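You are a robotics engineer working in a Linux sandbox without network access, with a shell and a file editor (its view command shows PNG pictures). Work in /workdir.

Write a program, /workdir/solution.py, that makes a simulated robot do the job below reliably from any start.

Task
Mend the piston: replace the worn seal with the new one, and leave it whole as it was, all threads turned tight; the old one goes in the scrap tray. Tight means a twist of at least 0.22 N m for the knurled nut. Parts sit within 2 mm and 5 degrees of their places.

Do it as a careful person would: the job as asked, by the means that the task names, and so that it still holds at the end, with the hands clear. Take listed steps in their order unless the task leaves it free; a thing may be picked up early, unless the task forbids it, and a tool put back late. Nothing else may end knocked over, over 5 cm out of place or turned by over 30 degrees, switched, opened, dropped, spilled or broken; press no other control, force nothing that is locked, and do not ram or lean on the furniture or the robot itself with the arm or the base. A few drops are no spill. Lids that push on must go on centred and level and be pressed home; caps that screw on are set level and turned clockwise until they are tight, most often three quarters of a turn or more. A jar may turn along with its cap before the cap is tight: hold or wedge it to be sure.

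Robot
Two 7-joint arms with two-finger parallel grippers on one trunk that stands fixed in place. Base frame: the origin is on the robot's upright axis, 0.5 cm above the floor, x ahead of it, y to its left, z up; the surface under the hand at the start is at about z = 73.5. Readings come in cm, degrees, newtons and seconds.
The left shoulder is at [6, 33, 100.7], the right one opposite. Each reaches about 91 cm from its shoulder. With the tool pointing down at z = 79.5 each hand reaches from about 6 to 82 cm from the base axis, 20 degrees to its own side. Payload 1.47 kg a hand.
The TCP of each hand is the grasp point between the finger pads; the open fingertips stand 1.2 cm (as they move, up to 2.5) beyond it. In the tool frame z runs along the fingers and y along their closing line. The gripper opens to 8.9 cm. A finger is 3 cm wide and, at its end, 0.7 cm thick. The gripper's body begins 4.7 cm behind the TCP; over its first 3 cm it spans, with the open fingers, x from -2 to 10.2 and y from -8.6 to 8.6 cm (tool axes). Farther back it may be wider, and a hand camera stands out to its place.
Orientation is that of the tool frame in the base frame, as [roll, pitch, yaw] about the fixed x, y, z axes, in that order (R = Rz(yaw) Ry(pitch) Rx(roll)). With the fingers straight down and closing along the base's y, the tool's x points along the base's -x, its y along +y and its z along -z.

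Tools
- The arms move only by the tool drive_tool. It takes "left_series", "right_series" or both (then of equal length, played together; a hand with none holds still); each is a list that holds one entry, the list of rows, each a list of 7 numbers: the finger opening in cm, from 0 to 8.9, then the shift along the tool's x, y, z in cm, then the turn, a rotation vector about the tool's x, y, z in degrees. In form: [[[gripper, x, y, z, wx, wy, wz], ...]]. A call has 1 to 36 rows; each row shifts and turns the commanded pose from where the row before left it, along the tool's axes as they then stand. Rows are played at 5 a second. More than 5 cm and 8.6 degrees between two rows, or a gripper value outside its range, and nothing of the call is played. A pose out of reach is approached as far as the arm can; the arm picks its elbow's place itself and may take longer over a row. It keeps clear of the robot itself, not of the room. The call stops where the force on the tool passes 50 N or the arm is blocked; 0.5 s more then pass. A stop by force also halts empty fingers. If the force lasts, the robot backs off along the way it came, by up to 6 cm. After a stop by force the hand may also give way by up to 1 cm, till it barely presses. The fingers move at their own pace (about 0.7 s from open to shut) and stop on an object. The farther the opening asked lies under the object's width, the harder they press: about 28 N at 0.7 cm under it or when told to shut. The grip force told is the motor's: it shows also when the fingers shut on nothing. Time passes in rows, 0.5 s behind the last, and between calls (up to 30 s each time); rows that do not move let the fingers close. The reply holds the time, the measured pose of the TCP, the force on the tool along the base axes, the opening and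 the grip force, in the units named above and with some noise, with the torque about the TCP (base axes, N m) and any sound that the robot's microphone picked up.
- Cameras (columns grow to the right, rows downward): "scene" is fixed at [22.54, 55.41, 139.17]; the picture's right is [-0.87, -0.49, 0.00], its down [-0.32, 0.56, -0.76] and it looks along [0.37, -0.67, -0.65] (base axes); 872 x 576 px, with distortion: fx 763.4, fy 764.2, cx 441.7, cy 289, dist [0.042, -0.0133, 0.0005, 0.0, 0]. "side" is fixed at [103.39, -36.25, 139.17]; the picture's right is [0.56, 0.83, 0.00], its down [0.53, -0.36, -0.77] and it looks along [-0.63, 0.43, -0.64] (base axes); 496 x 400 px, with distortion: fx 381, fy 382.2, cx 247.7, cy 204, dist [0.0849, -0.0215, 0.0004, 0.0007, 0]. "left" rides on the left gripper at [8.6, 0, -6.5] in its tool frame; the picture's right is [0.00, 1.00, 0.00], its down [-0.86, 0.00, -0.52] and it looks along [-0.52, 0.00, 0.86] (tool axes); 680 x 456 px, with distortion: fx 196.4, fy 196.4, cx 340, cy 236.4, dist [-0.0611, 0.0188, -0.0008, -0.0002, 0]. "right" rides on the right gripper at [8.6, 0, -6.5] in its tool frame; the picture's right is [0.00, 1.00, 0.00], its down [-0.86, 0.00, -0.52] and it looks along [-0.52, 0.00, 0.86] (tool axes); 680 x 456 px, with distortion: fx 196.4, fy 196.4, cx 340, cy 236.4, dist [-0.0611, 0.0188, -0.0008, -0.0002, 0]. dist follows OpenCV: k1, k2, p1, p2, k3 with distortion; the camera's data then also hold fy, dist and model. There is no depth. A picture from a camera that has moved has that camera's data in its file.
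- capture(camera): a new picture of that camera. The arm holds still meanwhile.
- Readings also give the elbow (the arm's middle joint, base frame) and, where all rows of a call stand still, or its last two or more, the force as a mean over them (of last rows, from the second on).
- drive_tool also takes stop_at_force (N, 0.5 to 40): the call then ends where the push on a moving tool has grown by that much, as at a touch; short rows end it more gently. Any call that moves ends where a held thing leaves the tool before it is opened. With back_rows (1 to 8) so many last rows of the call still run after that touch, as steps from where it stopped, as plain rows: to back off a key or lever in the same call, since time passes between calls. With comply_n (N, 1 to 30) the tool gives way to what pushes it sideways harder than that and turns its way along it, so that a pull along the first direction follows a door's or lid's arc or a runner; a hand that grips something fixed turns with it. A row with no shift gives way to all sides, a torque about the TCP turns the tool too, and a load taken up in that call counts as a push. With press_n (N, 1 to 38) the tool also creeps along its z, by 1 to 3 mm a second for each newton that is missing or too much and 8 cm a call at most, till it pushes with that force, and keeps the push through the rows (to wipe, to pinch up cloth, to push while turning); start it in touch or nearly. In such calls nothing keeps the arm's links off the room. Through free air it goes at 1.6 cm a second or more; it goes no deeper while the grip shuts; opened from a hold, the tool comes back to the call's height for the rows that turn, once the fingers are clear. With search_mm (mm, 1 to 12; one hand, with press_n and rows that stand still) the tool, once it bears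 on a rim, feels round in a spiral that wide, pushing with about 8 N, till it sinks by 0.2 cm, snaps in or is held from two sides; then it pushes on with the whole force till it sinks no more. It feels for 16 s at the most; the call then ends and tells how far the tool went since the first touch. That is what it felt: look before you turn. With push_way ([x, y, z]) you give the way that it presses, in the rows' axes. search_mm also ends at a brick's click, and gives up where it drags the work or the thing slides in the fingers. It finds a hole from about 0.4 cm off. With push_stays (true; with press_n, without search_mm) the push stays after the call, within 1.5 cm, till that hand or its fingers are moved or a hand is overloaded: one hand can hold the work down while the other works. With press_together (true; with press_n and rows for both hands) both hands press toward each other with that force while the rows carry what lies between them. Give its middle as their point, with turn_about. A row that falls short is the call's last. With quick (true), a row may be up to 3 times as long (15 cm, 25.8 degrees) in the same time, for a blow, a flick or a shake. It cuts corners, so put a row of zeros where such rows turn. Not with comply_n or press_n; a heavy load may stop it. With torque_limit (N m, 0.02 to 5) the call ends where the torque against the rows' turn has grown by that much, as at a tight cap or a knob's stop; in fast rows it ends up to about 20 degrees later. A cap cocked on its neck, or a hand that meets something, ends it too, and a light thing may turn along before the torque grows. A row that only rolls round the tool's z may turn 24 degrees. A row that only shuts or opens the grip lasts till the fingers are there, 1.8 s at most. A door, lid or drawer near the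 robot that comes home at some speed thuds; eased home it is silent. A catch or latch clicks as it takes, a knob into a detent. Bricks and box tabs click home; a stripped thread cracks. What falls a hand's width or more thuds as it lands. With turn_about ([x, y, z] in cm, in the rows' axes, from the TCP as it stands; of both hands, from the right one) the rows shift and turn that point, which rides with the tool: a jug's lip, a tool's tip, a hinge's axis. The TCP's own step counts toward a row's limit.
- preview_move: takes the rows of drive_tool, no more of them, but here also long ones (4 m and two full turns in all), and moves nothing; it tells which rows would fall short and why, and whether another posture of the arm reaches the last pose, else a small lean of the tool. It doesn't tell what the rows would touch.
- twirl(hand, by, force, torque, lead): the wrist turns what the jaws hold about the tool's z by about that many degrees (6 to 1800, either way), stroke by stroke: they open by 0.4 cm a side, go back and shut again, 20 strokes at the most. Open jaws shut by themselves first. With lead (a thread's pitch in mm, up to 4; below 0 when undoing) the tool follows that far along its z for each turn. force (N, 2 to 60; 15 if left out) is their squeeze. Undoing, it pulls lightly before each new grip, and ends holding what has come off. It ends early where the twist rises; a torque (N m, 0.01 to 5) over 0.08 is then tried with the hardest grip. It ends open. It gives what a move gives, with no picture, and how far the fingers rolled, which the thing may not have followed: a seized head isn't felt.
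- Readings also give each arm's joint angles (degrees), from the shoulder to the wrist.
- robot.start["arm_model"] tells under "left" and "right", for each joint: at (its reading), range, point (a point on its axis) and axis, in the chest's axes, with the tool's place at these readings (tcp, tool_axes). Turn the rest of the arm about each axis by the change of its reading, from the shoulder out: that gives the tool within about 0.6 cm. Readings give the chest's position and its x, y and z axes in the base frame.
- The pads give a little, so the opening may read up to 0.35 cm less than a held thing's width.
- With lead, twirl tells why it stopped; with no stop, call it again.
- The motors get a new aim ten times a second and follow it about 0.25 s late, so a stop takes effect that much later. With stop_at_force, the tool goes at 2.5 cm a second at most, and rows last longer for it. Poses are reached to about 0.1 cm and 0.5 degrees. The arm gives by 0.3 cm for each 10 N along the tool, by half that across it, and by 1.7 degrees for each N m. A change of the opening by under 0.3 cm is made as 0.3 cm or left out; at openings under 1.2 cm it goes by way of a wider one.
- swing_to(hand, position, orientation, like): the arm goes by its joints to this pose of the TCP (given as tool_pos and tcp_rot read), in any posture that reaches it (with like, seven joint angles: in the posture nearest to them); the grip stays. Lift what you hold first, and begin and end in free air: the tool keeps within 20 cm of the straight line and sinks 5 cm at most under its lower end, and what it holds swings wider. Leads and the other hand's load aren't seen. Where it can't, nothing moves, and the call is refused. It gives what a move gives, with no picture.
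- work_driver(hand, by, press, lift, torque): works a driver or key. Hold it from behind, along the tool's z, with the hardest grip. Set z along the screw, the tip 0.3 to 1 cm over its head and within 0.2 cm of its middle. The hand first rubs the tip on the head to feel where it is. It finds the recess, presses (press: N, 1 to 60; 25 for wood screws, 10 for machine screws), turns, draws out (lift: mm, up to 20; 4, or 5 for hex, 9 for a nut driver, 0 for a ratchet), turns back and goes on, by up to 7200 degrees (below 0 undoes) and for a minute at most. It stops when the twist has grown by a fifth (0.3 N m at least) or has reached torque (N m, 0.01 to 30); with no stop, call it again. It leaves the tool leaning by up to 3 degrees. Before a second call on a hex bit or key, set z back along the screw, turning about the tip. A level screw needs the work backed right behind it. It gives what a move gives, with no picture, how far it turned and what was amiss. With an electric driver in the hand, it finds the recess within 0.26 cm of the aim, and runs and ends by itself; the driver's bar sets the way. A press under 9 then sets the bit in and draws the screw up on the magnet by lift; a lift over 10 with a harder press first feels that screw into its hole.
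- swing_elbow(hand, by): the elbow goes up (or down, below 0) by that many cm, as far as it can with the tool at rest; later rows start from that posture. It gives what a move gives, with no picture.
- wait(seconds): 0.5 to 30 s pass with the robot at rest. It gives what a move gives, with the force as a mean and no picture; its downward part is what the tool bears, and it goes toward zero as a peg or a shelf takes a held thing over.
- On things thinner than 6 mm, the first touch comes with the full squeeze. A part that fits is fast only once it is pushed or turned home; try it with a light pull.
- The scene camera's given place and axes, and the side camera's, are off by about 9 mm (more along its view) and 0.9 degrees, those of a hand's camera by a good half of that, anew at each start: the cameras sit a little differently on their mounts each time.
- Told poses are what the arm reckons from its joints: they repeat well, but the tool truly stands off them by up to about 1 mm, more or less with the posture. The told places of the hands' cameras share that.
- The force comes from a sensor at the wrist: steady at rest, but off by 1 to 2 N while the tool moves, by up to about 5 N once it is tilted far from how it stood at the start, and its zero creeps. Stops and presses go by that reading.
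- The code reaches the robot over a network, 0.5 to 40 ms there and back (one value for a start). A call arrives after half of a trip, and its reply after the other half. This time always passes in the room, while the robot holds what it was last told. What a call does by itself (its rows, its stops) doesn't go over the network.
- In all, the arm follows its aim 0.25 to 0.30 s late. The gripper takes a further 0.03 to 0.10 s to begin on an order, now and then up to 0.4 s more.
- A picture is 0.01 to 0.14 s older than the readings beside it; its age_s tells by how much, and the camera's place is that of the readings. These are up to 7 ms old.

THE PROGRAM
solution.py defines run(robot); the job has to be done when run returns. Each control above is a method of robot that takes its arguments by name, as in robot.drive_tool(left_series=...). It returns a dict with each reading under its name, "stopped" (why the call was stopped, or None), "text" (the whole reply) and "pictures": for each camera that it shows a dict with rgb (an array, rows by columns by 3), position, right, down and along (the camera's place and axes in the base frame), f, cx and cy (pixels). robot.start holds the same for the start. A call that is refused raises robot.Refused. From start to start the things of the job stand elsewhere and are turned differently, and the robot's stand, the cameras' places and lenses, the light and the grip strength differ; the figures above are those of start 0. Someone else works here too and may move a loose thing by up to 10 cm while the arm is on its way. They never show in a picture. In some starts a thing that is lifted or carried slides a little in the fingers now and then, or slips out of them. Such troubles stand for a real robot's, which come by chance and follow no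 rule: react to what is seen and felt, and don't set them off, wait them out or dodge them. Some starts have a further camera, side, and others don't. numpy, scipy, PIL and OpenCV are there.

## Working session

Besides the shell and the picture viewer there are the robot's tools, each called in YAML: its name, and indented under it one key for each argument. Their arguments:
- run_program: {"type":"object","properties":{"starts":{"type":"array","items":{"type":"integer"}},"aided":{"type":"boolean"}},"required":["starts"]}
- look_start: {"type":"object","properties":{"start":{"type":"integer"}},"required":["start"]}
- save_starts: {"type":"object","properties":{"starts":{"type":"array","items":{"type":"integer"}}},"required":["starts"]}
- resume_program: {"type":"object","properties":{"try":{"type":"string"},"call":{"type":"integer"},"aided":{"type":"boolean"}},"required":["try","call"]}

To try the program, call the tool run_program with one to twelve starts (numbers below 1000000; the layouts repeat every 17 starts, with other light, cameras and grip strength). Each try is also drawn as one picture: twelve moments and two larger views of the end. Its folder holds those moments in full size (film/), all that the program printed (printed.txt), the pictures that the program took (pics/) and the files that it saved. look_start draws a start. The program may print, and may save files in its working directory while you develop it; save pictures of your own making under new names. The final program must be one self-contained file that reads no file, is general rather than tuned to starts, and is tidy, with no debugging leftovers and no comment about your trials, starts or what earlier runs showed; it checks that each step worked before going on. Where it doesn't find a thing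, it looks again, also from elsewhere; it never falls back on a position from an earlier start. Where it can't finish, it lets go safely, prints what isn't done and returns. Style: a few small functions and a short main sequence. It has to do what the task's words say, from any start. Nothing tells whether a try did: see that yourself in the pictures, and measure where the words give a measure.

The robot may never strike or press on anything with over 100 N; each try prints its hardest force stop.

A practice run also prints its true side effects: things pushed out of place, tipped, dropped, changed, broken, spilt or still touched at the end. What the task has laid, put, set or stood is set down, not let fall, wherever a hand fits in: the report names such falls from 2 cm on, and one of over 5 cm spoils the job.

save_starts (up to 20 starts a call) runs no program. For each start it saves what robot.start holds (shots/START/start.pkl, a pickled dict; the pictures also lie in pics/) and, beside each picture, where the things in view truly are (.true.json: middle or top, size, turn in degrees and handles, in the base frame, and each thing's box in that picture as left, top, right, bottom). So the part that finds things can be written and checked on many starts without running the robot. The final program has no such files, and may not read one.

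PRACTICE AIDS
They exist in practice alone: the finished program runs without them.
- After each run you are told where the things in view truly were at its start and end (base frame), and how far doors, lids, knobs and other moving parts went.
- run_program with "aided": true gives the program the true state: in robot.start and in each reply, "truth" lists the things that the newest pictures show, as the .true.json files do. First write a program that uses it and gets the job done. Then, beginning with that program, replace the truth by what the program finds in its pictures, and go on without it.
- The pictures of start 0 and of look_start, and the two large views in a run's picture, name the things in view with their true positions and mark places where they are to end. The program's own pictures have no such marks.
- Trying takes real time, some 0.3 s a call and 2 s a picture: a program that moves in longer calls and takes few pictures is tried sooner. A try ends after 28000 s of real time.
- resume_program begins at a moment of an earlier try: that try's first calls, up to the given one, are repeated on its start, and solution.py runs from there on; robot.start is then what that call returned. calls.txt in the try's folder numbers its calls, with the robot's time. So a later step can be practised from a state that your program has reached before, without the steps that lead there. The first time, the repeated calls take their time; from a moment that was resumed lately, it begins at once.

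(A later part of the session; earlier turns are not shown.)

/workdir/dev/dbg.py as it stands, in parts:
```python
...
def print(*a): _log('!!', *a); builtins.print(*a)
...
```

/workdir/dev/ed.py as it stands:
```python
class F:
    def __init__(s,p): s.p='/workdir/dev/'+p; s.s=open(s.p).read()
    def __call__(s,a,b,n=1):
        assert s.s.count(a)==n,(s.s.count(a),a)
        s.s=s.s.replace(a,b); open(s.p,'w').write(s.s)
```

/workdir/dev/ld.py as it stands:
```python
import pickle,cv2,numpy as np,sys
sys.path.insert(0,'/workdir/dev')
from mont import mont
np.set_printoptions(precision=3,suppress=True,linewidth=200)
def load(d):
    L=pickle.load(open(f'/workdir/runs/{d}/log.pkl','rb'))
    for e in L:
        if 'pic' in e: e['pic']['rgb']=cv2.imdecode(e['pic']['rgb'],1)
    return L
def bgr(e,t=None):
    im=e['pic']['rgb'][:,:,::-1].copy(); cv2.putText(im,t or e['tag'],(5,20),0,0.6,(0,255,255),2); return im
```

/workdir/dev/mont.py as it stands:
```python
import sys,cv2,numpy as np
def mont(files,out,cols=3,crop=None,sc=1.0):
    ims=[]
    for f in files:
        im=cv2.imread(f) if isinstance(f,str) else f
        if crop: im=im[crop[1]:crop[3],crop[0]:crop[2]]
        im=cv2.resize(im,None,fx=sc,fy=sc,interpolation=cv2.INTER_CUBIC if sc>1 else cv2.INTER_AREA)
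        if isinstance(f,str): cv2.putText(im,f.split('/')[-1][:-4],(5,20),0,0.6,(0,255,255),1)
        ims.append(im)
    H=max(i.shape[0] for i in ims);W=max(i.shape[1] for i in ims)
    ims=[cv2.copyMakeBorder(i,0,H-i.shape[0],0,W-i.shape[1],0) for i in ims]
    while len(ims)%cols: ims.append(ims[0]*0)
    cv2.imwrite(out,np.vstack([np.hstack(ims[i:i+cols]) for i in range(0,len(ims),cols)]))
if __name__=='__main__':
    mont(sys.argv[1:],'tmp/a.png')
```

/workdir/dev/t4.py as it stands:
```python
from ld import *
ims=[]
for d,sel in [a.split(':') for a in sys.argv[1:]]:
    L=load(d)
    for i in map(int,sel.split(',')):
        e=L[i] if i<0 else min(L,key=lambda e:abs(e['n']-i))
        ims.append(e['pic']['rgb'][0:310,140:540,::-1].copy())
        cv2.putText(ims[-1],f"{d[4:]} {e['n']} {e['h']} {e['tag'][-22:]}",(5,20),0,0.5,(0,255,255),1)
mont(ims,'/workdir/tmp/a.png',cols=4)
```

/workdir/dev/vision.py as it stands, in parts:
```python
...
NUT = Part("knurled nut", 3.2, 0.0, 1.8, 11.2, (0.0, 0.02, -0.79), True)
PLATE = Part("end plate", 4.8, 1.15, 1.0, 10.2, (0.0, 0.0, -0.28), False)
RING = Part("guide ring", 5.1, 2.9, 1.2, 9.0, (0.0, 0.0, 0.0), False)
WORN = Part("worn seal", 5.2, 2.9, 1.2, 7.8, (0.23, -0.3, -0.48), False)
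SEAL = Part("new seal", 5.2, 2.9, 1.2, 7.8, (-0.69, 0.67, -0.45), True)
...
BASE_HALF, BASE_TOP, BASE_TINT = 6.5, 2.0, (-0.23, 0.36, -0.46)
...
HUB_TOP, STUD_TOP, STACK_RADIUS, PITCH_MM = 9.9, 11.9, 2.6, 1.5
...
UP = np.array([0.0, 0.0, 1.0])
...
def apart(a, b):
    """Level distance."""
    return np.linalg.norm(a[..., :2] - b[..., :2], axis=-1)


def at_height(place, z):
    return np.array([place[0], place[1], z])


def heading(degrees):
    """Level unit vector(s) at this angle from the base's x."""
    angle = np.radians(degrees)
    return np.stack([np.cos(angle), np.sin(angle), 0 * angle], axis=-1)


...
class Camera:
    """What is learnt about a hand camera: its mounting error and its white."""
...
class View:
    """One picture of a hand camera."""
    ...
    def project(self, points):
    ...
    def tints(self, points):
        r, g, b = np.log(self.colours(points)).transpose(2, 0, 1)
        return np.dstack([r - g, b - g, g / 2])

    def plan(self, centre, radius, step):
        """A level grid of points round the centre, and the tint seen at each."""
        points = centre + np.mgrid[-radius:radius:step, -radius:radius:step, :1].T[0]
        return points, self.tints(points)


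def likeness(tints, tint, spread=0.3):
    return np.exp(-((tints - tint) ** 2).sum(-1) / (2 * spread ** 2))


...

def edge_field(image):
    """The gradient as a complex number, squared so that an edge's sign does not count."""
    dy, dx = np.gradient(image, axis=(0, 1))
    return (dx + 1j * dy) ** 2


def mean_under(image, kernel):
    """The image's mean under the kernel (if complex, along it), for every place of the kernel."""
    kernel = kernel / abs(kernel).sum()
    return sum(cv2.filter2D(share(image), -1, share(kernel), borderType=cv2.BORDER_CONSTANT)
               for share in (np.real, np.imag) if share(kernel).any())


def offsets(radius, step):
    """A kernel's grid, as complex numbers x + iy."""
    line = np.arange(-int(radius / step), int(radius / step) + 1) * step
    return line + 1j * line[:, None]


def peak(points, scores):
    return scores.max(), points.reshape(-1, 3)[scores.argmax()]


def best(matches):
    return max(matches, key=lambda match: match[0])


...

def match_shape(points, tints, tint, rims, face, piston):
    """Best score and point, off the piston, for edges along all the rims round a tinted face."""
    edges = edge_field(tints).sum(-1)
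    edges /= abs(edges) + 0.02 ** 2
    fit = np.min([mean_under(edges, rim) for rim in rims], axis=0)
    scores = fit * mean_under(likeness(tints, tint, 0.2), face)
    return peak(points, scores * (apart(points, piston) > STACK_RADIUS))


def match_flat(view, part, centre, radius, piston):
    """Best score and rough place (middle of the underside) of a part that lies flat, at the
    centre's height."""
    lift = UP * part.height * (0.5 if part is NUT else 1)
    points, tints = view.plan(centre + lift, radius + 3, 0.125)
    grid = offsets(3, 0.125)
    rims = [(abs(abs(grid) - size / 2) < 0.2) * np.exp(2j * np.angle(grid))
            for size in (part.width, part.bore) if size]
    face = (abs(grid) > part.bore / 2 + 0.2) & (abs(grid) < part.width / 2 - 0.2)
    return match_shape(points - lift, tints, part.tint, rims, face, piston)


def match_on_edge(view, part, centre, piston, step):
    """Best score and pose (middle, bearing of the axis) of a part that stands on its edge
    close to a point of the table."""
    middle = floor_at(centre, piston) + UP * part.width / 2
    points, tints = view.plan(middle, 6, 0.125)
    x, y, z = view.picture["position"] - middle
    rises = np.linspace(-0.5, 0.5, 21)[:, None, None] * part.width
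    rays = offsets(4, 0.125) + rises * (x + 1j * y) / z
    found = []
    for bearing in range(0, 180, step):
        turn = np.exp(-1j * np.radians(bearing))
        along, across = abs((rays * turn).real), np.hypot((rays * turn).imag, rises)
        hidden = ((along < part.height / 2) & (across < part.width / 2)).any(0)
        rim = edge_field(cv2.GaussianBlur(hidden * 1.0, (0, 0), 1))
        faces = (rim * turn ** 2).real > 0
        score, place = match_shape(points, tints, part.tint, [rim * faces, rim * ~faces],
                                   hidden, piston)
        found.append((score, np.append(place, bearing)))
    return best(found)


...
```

View /workdir/runs/024_start204/film.png

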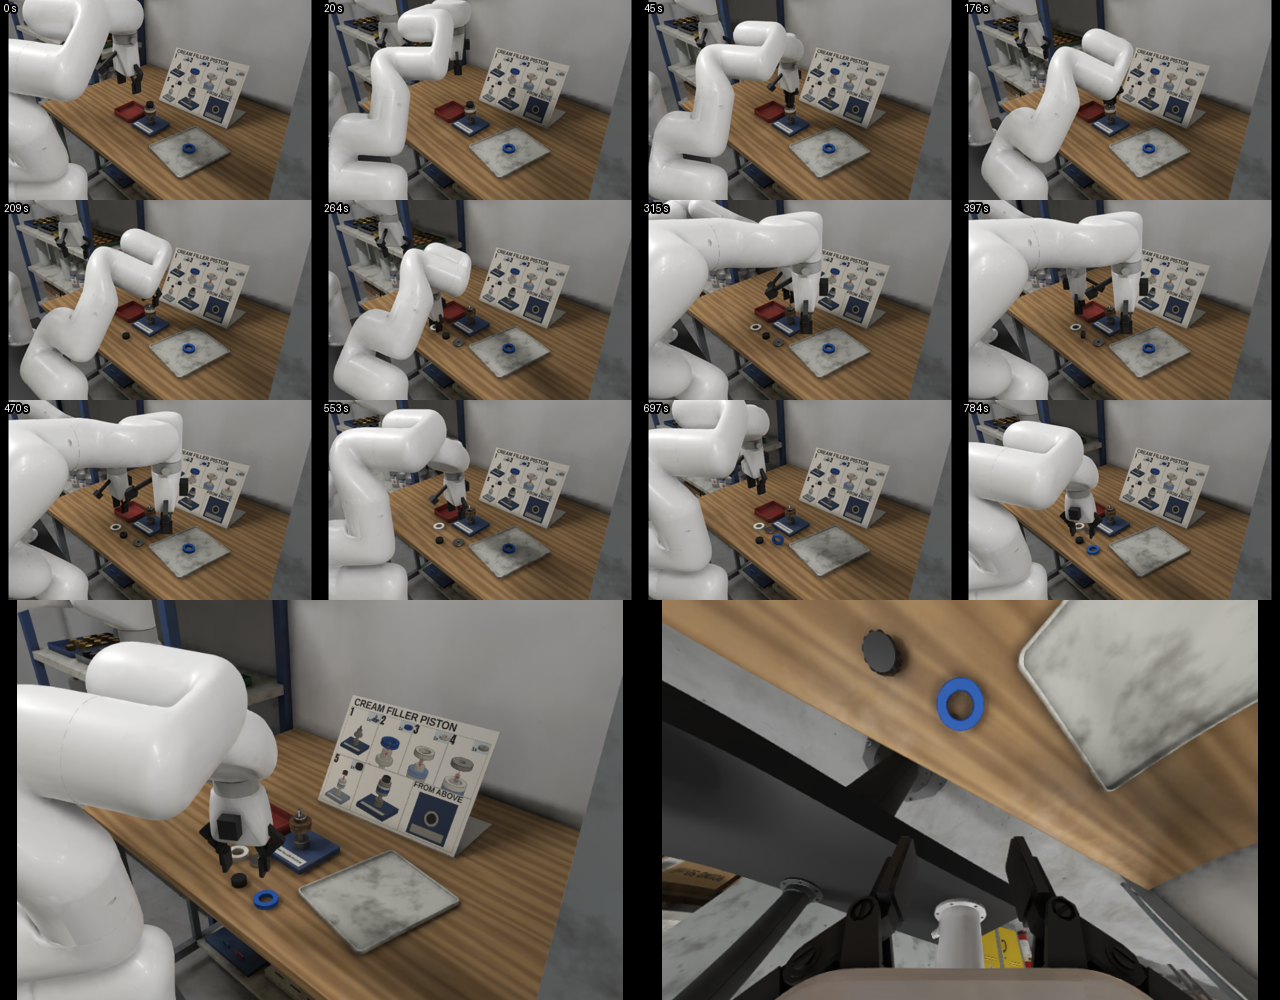

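```bash
cd /workdir/dev && cat > t10.py <<'EOF'
import os; os.environ['OMP_NUM_THREADS']='1'
from ld import *
import glob, vision
from vision import *
def mk(e):
    c=Camera(); c.mount,c.white=e['cam']; t=e['truth']
    return View(e['pic'],c), np.array([*t['filler piston'][0][:2],e['table']+2,t['filler piston'][1]])
def sc(e,p,xy):
    v,pis=mk(e); ctr=at_height(xy,e['table'])
    s,pose=match_on_edge(v,p,ctr,pis,4); f=best(match_flat(v,p,ctr+UP*fl,2,pis) for fl in (.2,1.1,2))
    d=v.picture['position']-ctr
    return f'sl{np.hypot(*d[:2])/d[2]:.1f} e{s:.2f} f{f[0]:.2f} b{pose[3]:.0f} d{apart(pose,ctr):.1f}', s, f[0]
L=load('024_start204')
V=[e for e in L if '_views' in e['tag'] or e['tag']=='peek/look']
for nm,p,es,xy in (('nut edge',NUT,V[:7],(41.2,5.3)),('nut flipped',NUT,V[7:14],(41.7,5.7)),('seal edge',SEAL,V[14:21],(43.95,-2.73))):
    print(nm,' | '.join(sc(e,p,xy)[0] for e in es))
out={}
for f in sorted(glob.glob('/workdir/runs/02[23]*/log.pkl')):
    if '203' in f: continue
    for e in load(f.split('/')[-2]):
        if e['cam'][1][0]==180: continue
        for p in (NUT,PLATE,RING,SEAL):
            c,_,t=e['truth'].get('seal' if p is SEAL else p.name,([0,0,99],0,0)); c=np.array(c); d=e['pic']['position']-c
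            if c[2]<e['table']+2 and t%180==0 and np.hypot(*d[:2])/d[2]<0.22 and len(out.setdefault(p.name,[]))<40:
                r=sc(e,p,c); v,_=mk(e)
                pts,tt=v.plan(c+UP*.9,1,.1); sh=tt[apart(pts,c)<1,2]
                out[p.name].append((np.hypot(*d[:2])/d[2],r[1],r[2],np.median(sh)-np.percentile(sh,5)))
for k,a in out.items(): a=np.array(a); print(k,len(a),'slope',a[:,0].min().round(2),'edge',np.percentile(a[:,1],[50,90,100]),'flat',np.percentile(a[:,2],[10,50]),'hole',np.percentile(a[:,3],[50,90,100]))
for e in V[7:14]:
    v,_=mk(e); c=np.array([41.7,5.7,74.9]); pts,tt=v.plan(c+UP*.9,1,.1); sh=tt[apart(pts,c)<1,2]; print(round(np.median(sh)-np.percentile(sh,5),2),end=' ')
EOF
python t10.py; python t4.py 024_start204:56,58,62,84,166,168,172,174
```

```text
nut edge sl0.0 e0.53 f0.28 b144 d0.0 | sl0.4 e0.45 f0.51 b140 d0.1 | sl0.4 e0.47 f0.46 b144 d0.1 | sl0.4 e0.68 f0.34 b148 d0.0 | sl0.0 e0.65 f0.40 b144 d0.1 | sl0.6 e0.43 f0.42 b140 d0.2 | sl0.0 e0.68 f0.42 b144 d0.0
nut flipped sl0.0 e0.22 f0.52 b44 d0.6 | sl0.4 e0.35 f0.45 b136 d0.0 | sl0.4 e0.54 f0.72 b112 d0.1 | sl0.4 e0.60 f0.80 b60 d0.0 | sl0.0 e0.25 f0.59 b44 d0.5 | sl0.6 e0.48 f0.75 b172 d0.4 | sl0.0 e0.27 f0.73 b148 d0.5
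seal edge sl0.0 e0.59 f0.03 b40 d0.1 | sl0.4 e0.35 f0.14 b40 d0.3 | sl0.4 e0.41 f0.05 b36 d0.2 | sl0.4 e0.49 f0.03 b40 d0.1 | sl0.0 e0.57 f0.03 b40 d0.1 | sl0.6 e0.50 f0.07 b44 d0.2 | sl0.0 e0.61 f0.02 b40 d0.2
knurled nut 15 slope 0.11 edge [0.182 0.244 0.396] flat [0.239 0.365] hole [0.024 0.034 0.055]
end plate 2 slope 0.21 edge [0.202 0.21  0.212] flat [0.785 0.803] hole [0.501 0.51  0.512]
guide ring 2 slope 0.06 edge [0.154 0.16  0.162] flat [0.826 0.834] hole [0.161 0.211 0.224]
new seal 2 slope 0.04 edge [0.099 0.1   0.1  ] flat [0.769 0.771] hole [0.249 0.251 0.252]
0.83 1.2 1.08 1.06 0.5 0.98 1.09 
```

View /workdir/tmp/a.png

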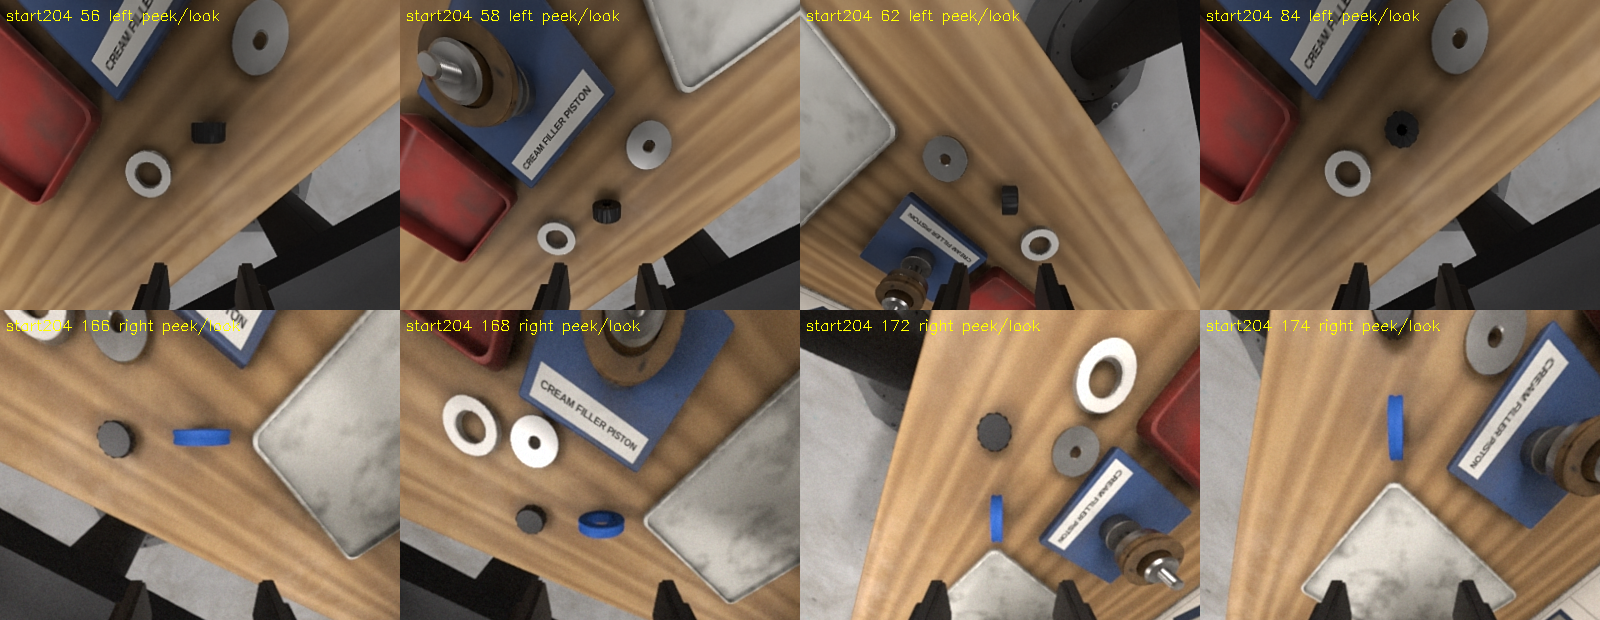

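```bash
cd /workdir/dev && cat > t11.py <<'EOF'
import os; os.environ['OMP_NUM_THREADS']='1'
from ld import *
import glob
from vision import *
out={}
for f in sorted(glob.glob('/workdir/runs/02[23]*/log.pkl')):
    if '203' in f: continue
    for e in load(f.split('/')[-2]):
        if e['cam'][1][0]==180: continue
        c=Camera(); c.mount,c.white=e['cam']; v=View(e['pic'],c)
        lg=np.log(np.maximum(cv2.blur(e['pic']['rgb'].astype('f4'),(5,5)),4)/c.white)[::3,::3]; T=np.dstack([lg[...,0]-lg[...,1],lg[...,2]-lg[...,1],lg[...,1]/2])
        top=T[:100]; wood=(abs(top[...,:2]-(0.3,-0.42))<(0.1,0.14)).all(-1)
        g=np.median(T[140:150,100:126,2]); w=np.median(top[wood][:,2]); w9=np.percentile(top[wood][:,2],85)
        for p in (NUT,PLATE,RING,SEAL):
            ctr,_,t=e['truth'].get('seal' if p is SEAL else p.name,([0,0,99],0,0)); ctr=np.array(ctr); d=e['pic']['position']-ctr
            if not(ctr[2]<e['table']+2 and t%180==0 and np.hypot(*d[:2])/d[2]<0.9): continue
            u=v.project(ctr)
            if not(30<u[0]<650 and 20<u[1]<245): continue
            tt=v.tints((ctr+UP*p.height/2+heading(np.arange(0,360,15))*(p.width+p.bore)/4)[None])[0]
            if tt.std(0).max()>0.1 or abs(np.median(tt,0)[:2]-p.tint[:2]).max()>0.17: continue
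            out.setdefault(p.name,[]).append([np.median(tt[:,2]),g,w,w9,wood.mean(),np.hypot(*d[:2])/d[2]])
for k,a in out.items():
    a=np.array(a); P=lambda x:(np.percentile(x,[1,10,50,90,99]).round(2),x.std().round(3))
    print(k,len(a),'woodfrac',a[:,4].min().round(2)); print('  raw',*P(a[:,0]),' -grip',*P(a[:,0]-a[:,1])); print('  -wood',*P(a[:,0]-a[:,2]),' -wood85',*P(a[:,0]-a[:,3]))
print('wood',P(a[:,2]),'grip',P(a[:,1]))
EOF
python t11.py
```

```text
new seal 97 woodfrac 0.26
  raw [-0.62 -0.5  -0.41 -0.34 -0.29] 0.066  -grip [-0.39 -0.37 -0.32 -0.19 -0.12] 0.074
  -wood [-0.26 -0.2  -0.11 -0.05 -0.03] 0.053  -wood85 [-0.33 -0.3  -0.2  -0.14 -0.11] 0.061
knurled nut 367 woodfrac 0.28
  raw [-0.92 -0.84 -0.67 -0.48 -0.43] 0.136  -grip [-0.82 -0.7  -0.54 -0.34 -0.24] 0.15
  -wood [-0.62 -0.57 -0.4  -0.17 -0.13] 0.148  -wood85 [-0.72 -0.65 -0.49 -0.25 -0.23] 0.143
end plate 221 woodfrac 0.28
  raw [-0.45 -0.36 -0.22 -0.01  0.1 ] 0.131  -grip [-0.4  -0.25 -0.08  0.12  0.25] 0.145
  -wood [-0.15 -0.08  0.06  0.24  0.41] 0.138  -wood85 [-0.24 -0.15 -0.04  0.16  0.34] 0.14
guide ring 136 woodfrac 0.31
  raw [-0.07 -0.02  0.05  0.11  0.17] 0.05  -grip [-0.    0.13  0.18  0.32  0.44] 0.082
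  -wood [0.21 0.25 0.31 0.36 0.47] 0.051  -wood85 [0.13 0.18 0.23 0.28 0.3 ] 0.04
wood (array([-0.38, -0.32, -0.26, -0.19, -0.16]), np.float64(0.051)) grip (array([-0.41, -0.26, -0.13, -0.07,  0.02]), np.float64(0.085))
```

```bash
cd /workdir/dev && python - <<'EOF'
from ed import F
v=F('vision.py')
v('''def likeness(tints, tint, spread=0.3):
    return np.exp(-((tints - tint) ** 2).sum(-1) / (2 * spread ** 2))
''','''def likeness(tints, tint, spread=0.3, sheen=0):
    """From 0 to 1; the brightness may differ by the sheen at no loss."""
    gaps = (abs(tints - tint) - (0, 0, sheen)).clip(0)
    return np.exp(-(gaps ** 2).sum(-1) / (2 * spread ** 2))
''')
v("likeness(tints, tint, 0.2), face)","likeness(tints, tint, spread=0.17, sheen=0.15), face)")
v('(0.0, 0.02, -0.79)','(0.0, 0.02, -0.74)')
v('(0.0, 0.0, -0.28)','(0.0, 0.0, -0.22)')
EOF
cat > t12.py <<'EOF'
import os; os.environ['OMP_NUM_THREADS']='1'
from ld import *
import glob
from vision import *
from multiprocessing import Pool
cv2.setNumThreads(1)
def one(f):
    out=[]; L=[e for e in load(f.split('/')[-2]) if e['cam'][1][0]!=180 and e['pic']['position'][2]>e['table']+20]
    for e in L[::2]:
        c=Camera(); c.mount,c.white=e['cam']; v=View(e['pic'],c); t=e['truth']; pis=np.array([*t['filler piston'][0][:2],e['table']+2,t['filler piston'][1]])
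        tcp=at_height(e['read'][e['h']+'_tool_pos'],e['table']); wide=e['pic']['position'][2]>e['table']+30; R=34 if wide else 12
        for p in (NUT,PLATE,RING,WORN,SEAL):
            ctr,_,tl=t.get('seal' if p is SEAL else p.name,([0,0,99],0,0)); ctr=np.array(ctr); lying=ctr[2]<e['table']+2
            s,pl=match_flat(v,p,tcp+UP*.2,R,pis)
            ray=ctr-e['pic']['position']; sh=ctr+ray*(pl[2]+1-ctr[2])/ray[2]
            if lying and apart(ctr,tcp)<(25 if wide else 12) and 20<v.project(ctr)[1]<270: out.append((p.name,wide,'hit' if apart(pl,ctr)<1.5 else 'miss',round(float(s),2),f[-20:-8],e['n'],pl[:2].round(0)))
            if apart(pl,sh)>(1.5 if lying else 5): out.append((p.name,wide,'false',round(float(s),2),f[-20:-8],e['n'],pl[:2].round(0)))
    return out
if __name__=='__main__':
    R=sum(Pool(2).map(one,[f for f in sorted(glob.glob('/workdir/runs/02[23]*/log.pkl')) if '203' not in f]),[])
    for p in (NUT,PLATE,RING,WORN,SEAL):
      for w in (0,1):
        print(p.name,w,end=' ')
        for k in('hit','miss','false'):
            s=np.array([r[3] for r in R if r[:3]==(p.name,w,k)])
            if len(s): print(k,len(s),np.percentile(s,[0,5,50] if k=='hit' else [50,95,100]).round(2),end=' ')
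        print()
    for r in sorted([r for r in R if r[2]=='false'],key=lambda r:-r[3])[:10]: print(r)
EOF
timeout 570 python t12.py
```

```text
knurled nut 0 hit 51 [0.7  0.82 0.89] false 53 [0.14 0.29 0.6 ] 
knurled nut 1 false 19 [0.61 0.79 0.79] 
end plate 0 hit 11 [0.7  0.7  0.88] false 188 [0.16 0.33 0.39] 
end plate 1 false 21 [0.22 0.28 0.29] 
guide ring 0 hit 27 [0.87 0.88 0.92] false 179 [0.14 0.21 0.25] 
guide ring 1 false 23 [0.23 0.44 0.51] 
worn seal 0 hit 22 [0.89 0.9  0.92] false 234 [0.2  0.26 0.31] 
worn seal 1 false 23 [0.18 0.23 0.24] 
new seal 0 hit 3 [0.87 0.87 0.88] false 202 [0.  0.  0.2] 
new seal 1 hit 12 [0.68 0.69 0.77] 
('knurled nut', np.True_, 'false', 0.79, '022_start116', 30, array([80.,  3.]))
('knurled nut', np.True_, 'false', 0.79, '023_start205', 30, array([ 69., -20.]))
('knurled nut', np.True_, 'false', 0.78, '023_start201', 28, array([80.,  5.]))
('knurled nut', np.True_, 'false', 0.75, '022_start114', 30, array([ 79., -13.]))
('knurled nut', np.True_, 'false', 0.7, '022_start103', 32, array([90.,  7.]))
('knurled nut', np.True_, 'false', 0.69, '022_start110', 28, array([87.,  3.]))
('knurled nut', np.True_, 'false', 0.67, '022_start108', 28, array([91.,  7.]))
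('knurled nut', np.True_, 'false', 0.67, '023_start103', 48, array([91.,  6.]))
('knurled nut', np.True_, 'false', 0.66, '023_start114', 30, array([ 78., -12.]))
('knurled nut', np.True_, 'false', 0.61, '022_start109', 30, array([86., -6.]))
```

```bash
cd /workdir/dev && python t10.py
```

```text
nut edge sl0.0 e0.64 f0.33 b144 d0.0 | sl0.4 e0.50 f0.57 b140 d0.1 | sl0.4 e0.51 f0.51 b144 d0.1 | sl0.4 e0.73 f0.35 b148 d0.0 | sl0.0 e0.75 f0.46 b144 d0.1 | sl0.6 e0.48 f0.46 b140 d0.2 | sl0.0 e0.73 f0.45 b144 d0.1
nut flipped sl0.0 e0.26 f0.67 b44 d0.6 | sl0.4 e0.60 f0.77 b136 d0.0 | sl0.4 e0.60 f0.80 b112 d0.1 | sl0.4 e0.61 f0.82 b60 d0.0 | sl0.0 e0.35 f0.84 b44 d0.5 | sl0.6 e0.50 f0.80 b172 d0.4 | sl0.0 e0.30 f0.82 b44 d0.6
seal edge sl0.0 e0.59 f0.03 b40 d0.1 | sl0.4 e0.42 f0.15 b40 d0.2 | sl0.4 e0.49 f0.05 b36 d0.2 | sl0.4 e0.54 f0.03 b40 d0.1 | sl0.0 e0.60 f0.03 b40 d0.1 | sl0.6 e0.56 f0.07 b44 d0.2 | sl0.0 e0.60 f0.02 b40 d0.2
knurled nut 15 slope 0.11 edge [0.345 0.401 0.405] flat [0.649 0.804] hole [0.024 0.034 0.055]
end plate 2 slope 0.21 edge [0.207 0.21  0.211] flat [0.797 0.843] hole [0.501 0.51  0.512]
guide ring 2 slope 0.06 edge [0.168 0.174 0.176] flat [0.918 0.919] hole [0.161 0.211 0.224]
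new seal 2 slope 0.04 edge [0.09  0.091 0.091] flat [0.714 0.719] hole [0.249 0.251 0.252]
0.83 1.2 1.08 1.06 0.5 0.98 1.09 
```

```bash
cd /workdir/dev && python - <<'EOF'
from ed import F
v=F('vision.py')
v('''def match_shape(points, tints, tint, rims, face, piston):
    """Best score and point, off the piston, for edges along all the rims round a tinted face."""
''','''def match_shape(points, tints, part, rims, face, piston):
    """Best score and point for edges along all the rims round a face of the part's tint. The
    piston is left out, and so are its drawings on the leaflet, which have blue round them."""
''')
v('''    scores = fit * mean_under(likeness(tints, tint, spread=0.17, sheen=0.15), face)
    return peak(points, scores * (apart(points, piston) > STACK_RADIUS))
''','''    scores = fit * mean_under(likeness(tints, part.tint, spread=0.17, sheen=0.15), face)
    around = abs(abs(offsets(4, 0.125)) - part.width / 2 - 0.9) < 0.4
    on_blue = mean_under((tints[..., 1] > BASE_TINT[1] / 2) * 1.0, around) > 0.4
    distance = apart(points, piston)
    return peak(points, scores * (distance > STACK_RADIUS) * ((distance < 10) | ~on_blue))
''')
v("match_shape(points - lift, tints, part.tint, rims","match_shape(points - lift, tints, part, rims")
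v('''        score, place = match_shape(points, tints, part.tint, [rim * faces, rim * ~faces],
                                   hidden, piston)''','''        score, place = match_shape(points, tints, part, [rim * faces, rim * ~faces], hidden, piston)''')
t=F('t12.py')
t('''[:10]: print(r)''','''[:24]:
        e=[e for e in load(r[4].strip('/').split('/')[-1]) if e['n']==r[5]][0]; c=Camera(); c.mount=e['cam'][0]; u,v=View(e['pic'],c).project(at_height(r[6],e['table']+1.2)).astype(int)
        im=cv2.resize(np.pad(e['pic']['rgb'],((40,40),(40,40),(0,0)))[v:v+80,u:u+80,::-1],None,fx=2.5,fy=2.5); cv2.putText(im,f"{r[0]} {r[3]} {int(r[1])}",(3,14),0,0.5,(0,255,255),1); ims.append(im)
    mont(ims,'/workdir/tmp/a.png',cols=8)''')
t("cv2.setNumThreads(1)","cv2.setNumThreads(1); ims=[]")
EOF
timeout 570 python t12.py
```

```text
knurled nut 0 hit 51 [0.7  0.82 0.89] false 53 [0.14 0.26 0.33] 
knurled nut 1 false 19 [0.61 0.79 0.79] 
end plate 0 hit 11 [0.7  0.7  0.88] false 188 [0.16 0.33 0.39] 
end plate 1 false 21 [0.21 0.28 0.29] 
guide ring 0 hit 27 [0.87 0.88 0.92] false 179 [0.14 0.2  0.25] 
guide ring 1 false 23 [0.21 0.25 0.31] 
worn seal 0 hit 22 [0.89 0.9  0.92] false 234 [0.2  0.26 0.31] 
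worn seal 1 false 23 [0.18 0.23 0.24] 
new seal 0 hit 3 [0.87 0.87 0.88] false 202 [0.  0.  0.2] 
new seal 1 hit 12 [0.68 0.69 0.77] 
```

View /workdir/tmp/a.png

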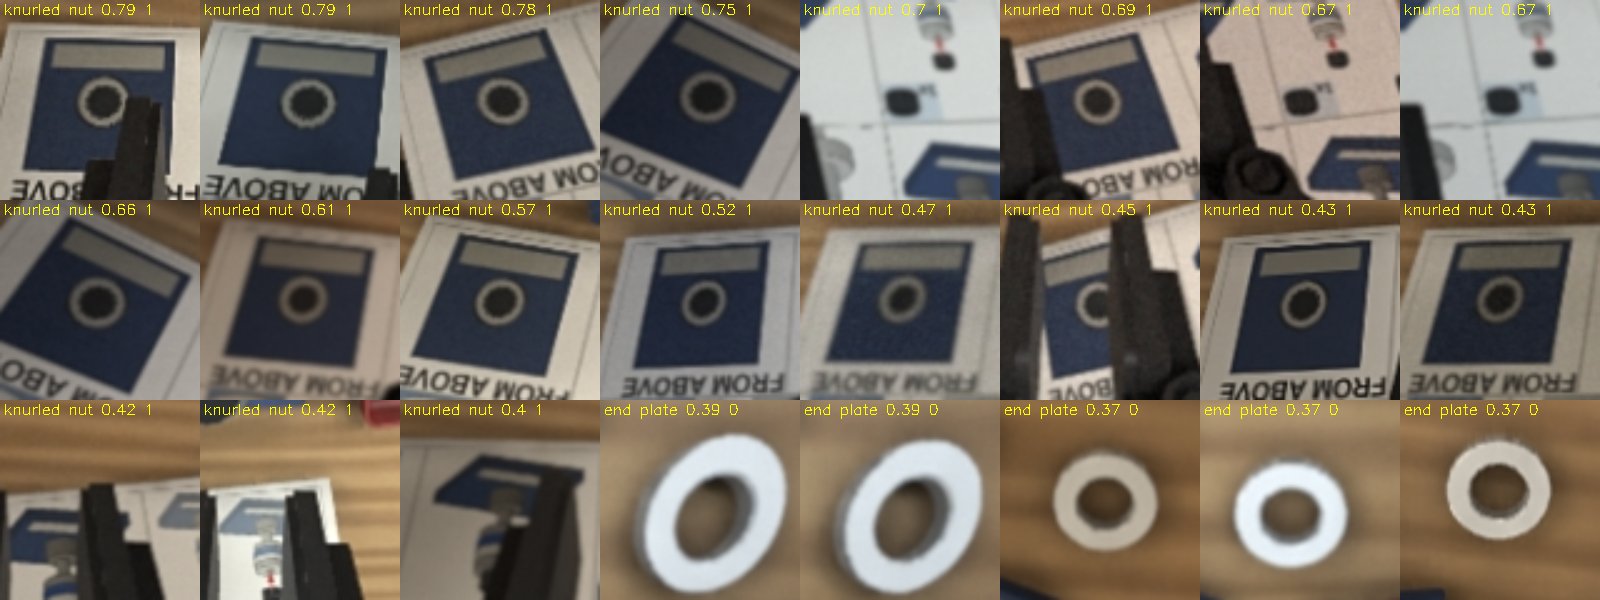

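```bash
cd /workdir/dev && python - <<'EOF'
from ed import F
v=F('vision.py')
v('''    """Best score and point for edges along all the rims round a face of the part's tint. The
    piston is left out, and so are its drawings on the leaflet, which have blue round them."""
''','''    """Best score and point for edges along all the rims round a face of the part's tint. Left
    out are the piston, and the leaflet's drawings, which seem far off or have blue round them."""
''')
v('''    around = abs(abs(offsets(4, 0.125)) - part.width / 2 - 0.9) < 0.4
    on_blue = mean_under((tints[..., 1] > BASE_TINT[1] / 2) * 1.0, around) > 0.4
    distance = apart(points, piston)
    return peak(points, scores * (distance > STACK_RADIUS) * ((distance < 10) | ~on_blue))
''','''    blue = mean_under(1.0 * (tints[..., 1] > 0.18), abs(abs(offsets(4, 0.125)) - 3.6) < 0.4)
    drawn = (apart(points, 0 * UP) > 82) | ((blue > 0.4) & (apart(points, piston) > 10))
    return peak(points, scores * ~drawn * (apart(points, piston) > STACK_RADIUS))
''')
v('''    """The part as seen lying near a point of the table, on a tray or on the base, or None.
    Any dark round patch looks rather like the nut, so that needs a better score."""
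''','''    """The part as seen lying near a point of the table, on a tray or on the base, or None."""
''')
v("    if score < (0.38 if part is not NUT else 0.42 if radius < 15 else 0.54):","    if score < 0.44:")
t=F('t12.py')
t("s,pl=match_flat(v,p,tcp+UP*.2,R,pis)","""if len(sys.argv)>1:
                if (e['n']//2+int(p.width*10)+len(p.name))%(5 if wide else 6): continue
                s,pl=best(match_on_edge(v,p,tcp+[q.real,q.imag,0],pis,20) for q in offsets(R,6).flat); s,pl=match_on_edge(v,p,at_height(pl,tcp[2]),pis,4); pl=pl[:3]
            else: s,pl=match_flat(v,p,tcp+UP*.2,R,pis)""")
EOF
timeout 570 python t12.py | head -2
```

```text
knurled nut 0 hit 51 [0.7  0.82 0.89] false 53 [0.14 0.29 0.6 ] 
knurled nut 1 false 10 [0.41 0.53 0.61] 
```

```bash
cd /workdir/dev && timeout 578 python t12.py edge
```

```text
knurled nut 0 hit 13 [0.53 0.55 0.58] false 33 [0.24 0.37 0.39] 
knurled nut 1 
end plate 0 false 37 [0.44 0.53 0.6 ] 
end plate 1 
guide ring 0 miss 5 [0.35 0.38 0.38] false 86 [0.42 0.47 0.53] 
guide ring 1 false 8 [0.41 0.45 0.46] 
worn seal 0 miss 9 [0.29 0.36 0.39] false 79 [0.31 0.38 0.4 ] 
worn seal 1 false 8 [0.3  0.37 0.38] 
new seal 0 false 33 [0.   0.03 0.08] 
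new seal 1 hit 4 [0.26 0.26 0.29] /workdir/dev/vision.py:133: RuntimeWarning: invalid value encountered in divide
  kernel = kernel / abs(kernel).sum()
/workdir/dev/vision.py:133: RuntimeWarning: invalid value encountered in divide
  kernel = kernel / abs(kernel).sum()
```

View /workdir/tmp/a.png

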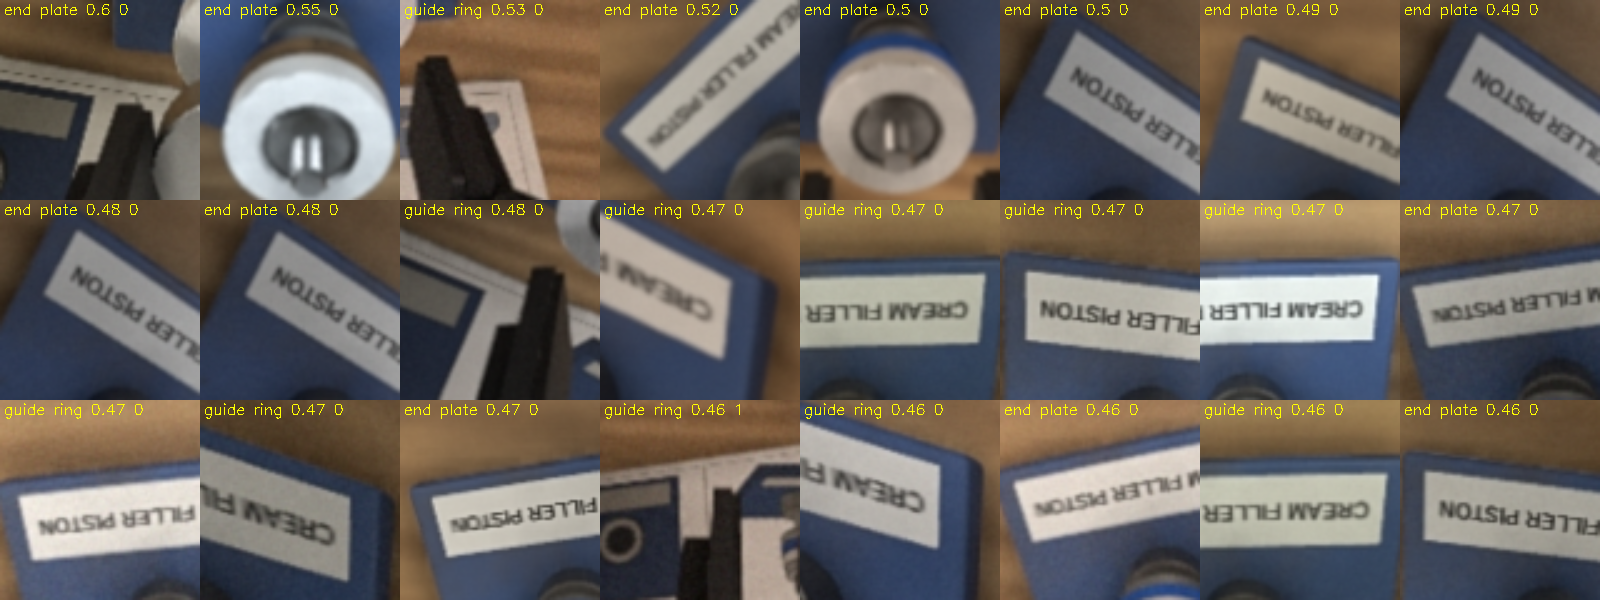

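```bash
cd /workdir/dev && python - <<'EOF'
from ed import F
v=F('vision.py')
v('''    blue = mean_under(1.0 * (tints[..., 1] > 0.18), abs(abs(offsets(4, 0.125)) - 3.6) < 0.4)
''','''    blue = np.max([mean_under(1.0 * (tints[..., 1] > 0.18), abs(abs(offsets(4, 0.125)) - r) < 0.4)
                   for r in (part.width / 2 + 0.5, 3.6)], axis=0)
''')
v('''    kernel = kernel / abs(kernel).sum()
    return sum(cv2.filter2D(share(image), -1, share(kernel), borderType=cv2.BORDER_CONSTANT)
               for share in (np.real, np.imag) if share(kernel).any())
''','''    kernel = kernel / (abs(kernel).sum() + 1e-9)
    return sum(cv2.filter2D(share(image), -1, share(kernel), borderType=cv2.BORDER_CONSTANT)
               for share in ([np.real, np.imag] if np.iscomplexobj(kernel) else [np.real]))
''')
v('''        faces = (rim * turn ** 2).real > 0
        score, place = match_shape(points, tints, part, [rim * faces, rim * ~faces], hidden, piston)
''','''        sides = np.round(np.angle(rim * turn) / (np.pi / 2)) % 4
        rims = [rim ** 2 * (sides == side) for side in range(4)]
        score, place = match_shape(points, tints, part, rims, hidden, piston)
''')
v("rim = edge_field(cv2","rim = gradient(cv2")
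v('''def edge_field(image):
    """The gradient as a complex number, squared so that an edge's sign does not count."""
    dy, dx = np.gradient(image, axis=(0, 1))
    return (dx + 1j * dy) ** 2
''','''def gradient(image):
    dy, dx = np.gradient(image, axis=(0, 1))
    return dx + 1j * dy
''')
v("    edges = edge_field(tints).sum(-1)\n","    edges = (gradient(tints) ** 2).sum(-1)  # squared, so that an edge's sign does not count\n")
EOF
timeout 570 python t12.py | head -2; cp ../tmp/a.png ../tmp/b.png; python t10.py | head -4
```

```text
knurled nut 0 hit 51 [0.7  0.82 0.89] false 53 [0.13 0.26 0.33] 
knurled nut 1 false 10 [0.41 0.53 0.61] 
nut edge sl0.0 e0.64 f0.33 b144 d0.0 | sl0.4 e0.48 f0.57 b140 d0.1 | sl0.4 e0.49 f0.51 b144 d0.1 | sl0.4 e0.72 f0.35 b148 d0.0 | sl0.0 e0.74 f0.46 b144 d0.1 | sl0.6 e0.47 f0.46 b140 d0.1 | sl0.0 e0.73 f0.45 b144 d0.1
nut flipped sl0.0 e0.16 f0.67 b156 d0.4 | sl0.4 e0.57 f0.77 b136 d0.0 | sl0.4 e0.57 f0.80 b112 d0.1 | sl0.4 e0.57 f0.82 b48 d0.1 | sl0.0 e0.25 f0.84 b48 d0.5 | sl0.6 e0.48 f0.80 b8 d0.5 | sl0.0 e0.22 f0.82 b128 d0.5
seal edge sl0.0 e0.57 f0.03 b40 d0.1 | sl0.4 e0.42 f0.15 b40 d0.2 | sl0.4 e0.48 f0.05 b36 d0.2 | sl0.4 e0.53 f0.03 b40 d0.1 | sl0.0 e0.57 f0.03 b40 d0.1 | sl0.6 e0.55 f0.07 b44 d0.0 | sl0.0 e0.60 f0.02 b40 d0.1
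knurled nut 15 slope 0.11 edge [0.307 0.363 0.384] flat [0.649 0.804] hole [0.024 0.034 0.055]
```

```bash
cd /workdir/dev && sed -i 's/%(5 if wide else 6)/%(7 if wide else 9)/' t12.py && timeout 578 python t12.py edge; python -c "
import cv2,numpy as np
cv2.imwrite('/workdir/tmp/a.png',np.r_[cv2.imread('/workdir/tmp/b.png')[:200],cv2.imread('/workdir/tmp/a.png')[:200]])"
```

```text
knurled nut 0 hit 10 [0.55 0.56 0.6 ] false 9 [0.19 0.25 0.26] 
knurled nut 1 
end plate 0 false 16 [0.2  0.43 0.47] 
end plate 1 
guide ring 0 hit 2 [0.17 0.17 0.2 ] miss 1 [0.27 0.27 0.27] false 31 [0.17 0.36 0.44] 
guide ring 1 false 1 [0.31 0.31 0.31] 
worn seal 0 hit 1 [0.19 0.19 0.19] miss 2 [0.2  0.24 0.24] false 35 [0.24 0.33 0.34] 
worn seal 1 false 1 [0.2 0.2 0.2] 
new seal 0 hit 1 [0.19 0.19 0.19] false 8 [0. 0. 0.] 
new seal 1 hit 1 [0.19 0.19 0.19] 
```

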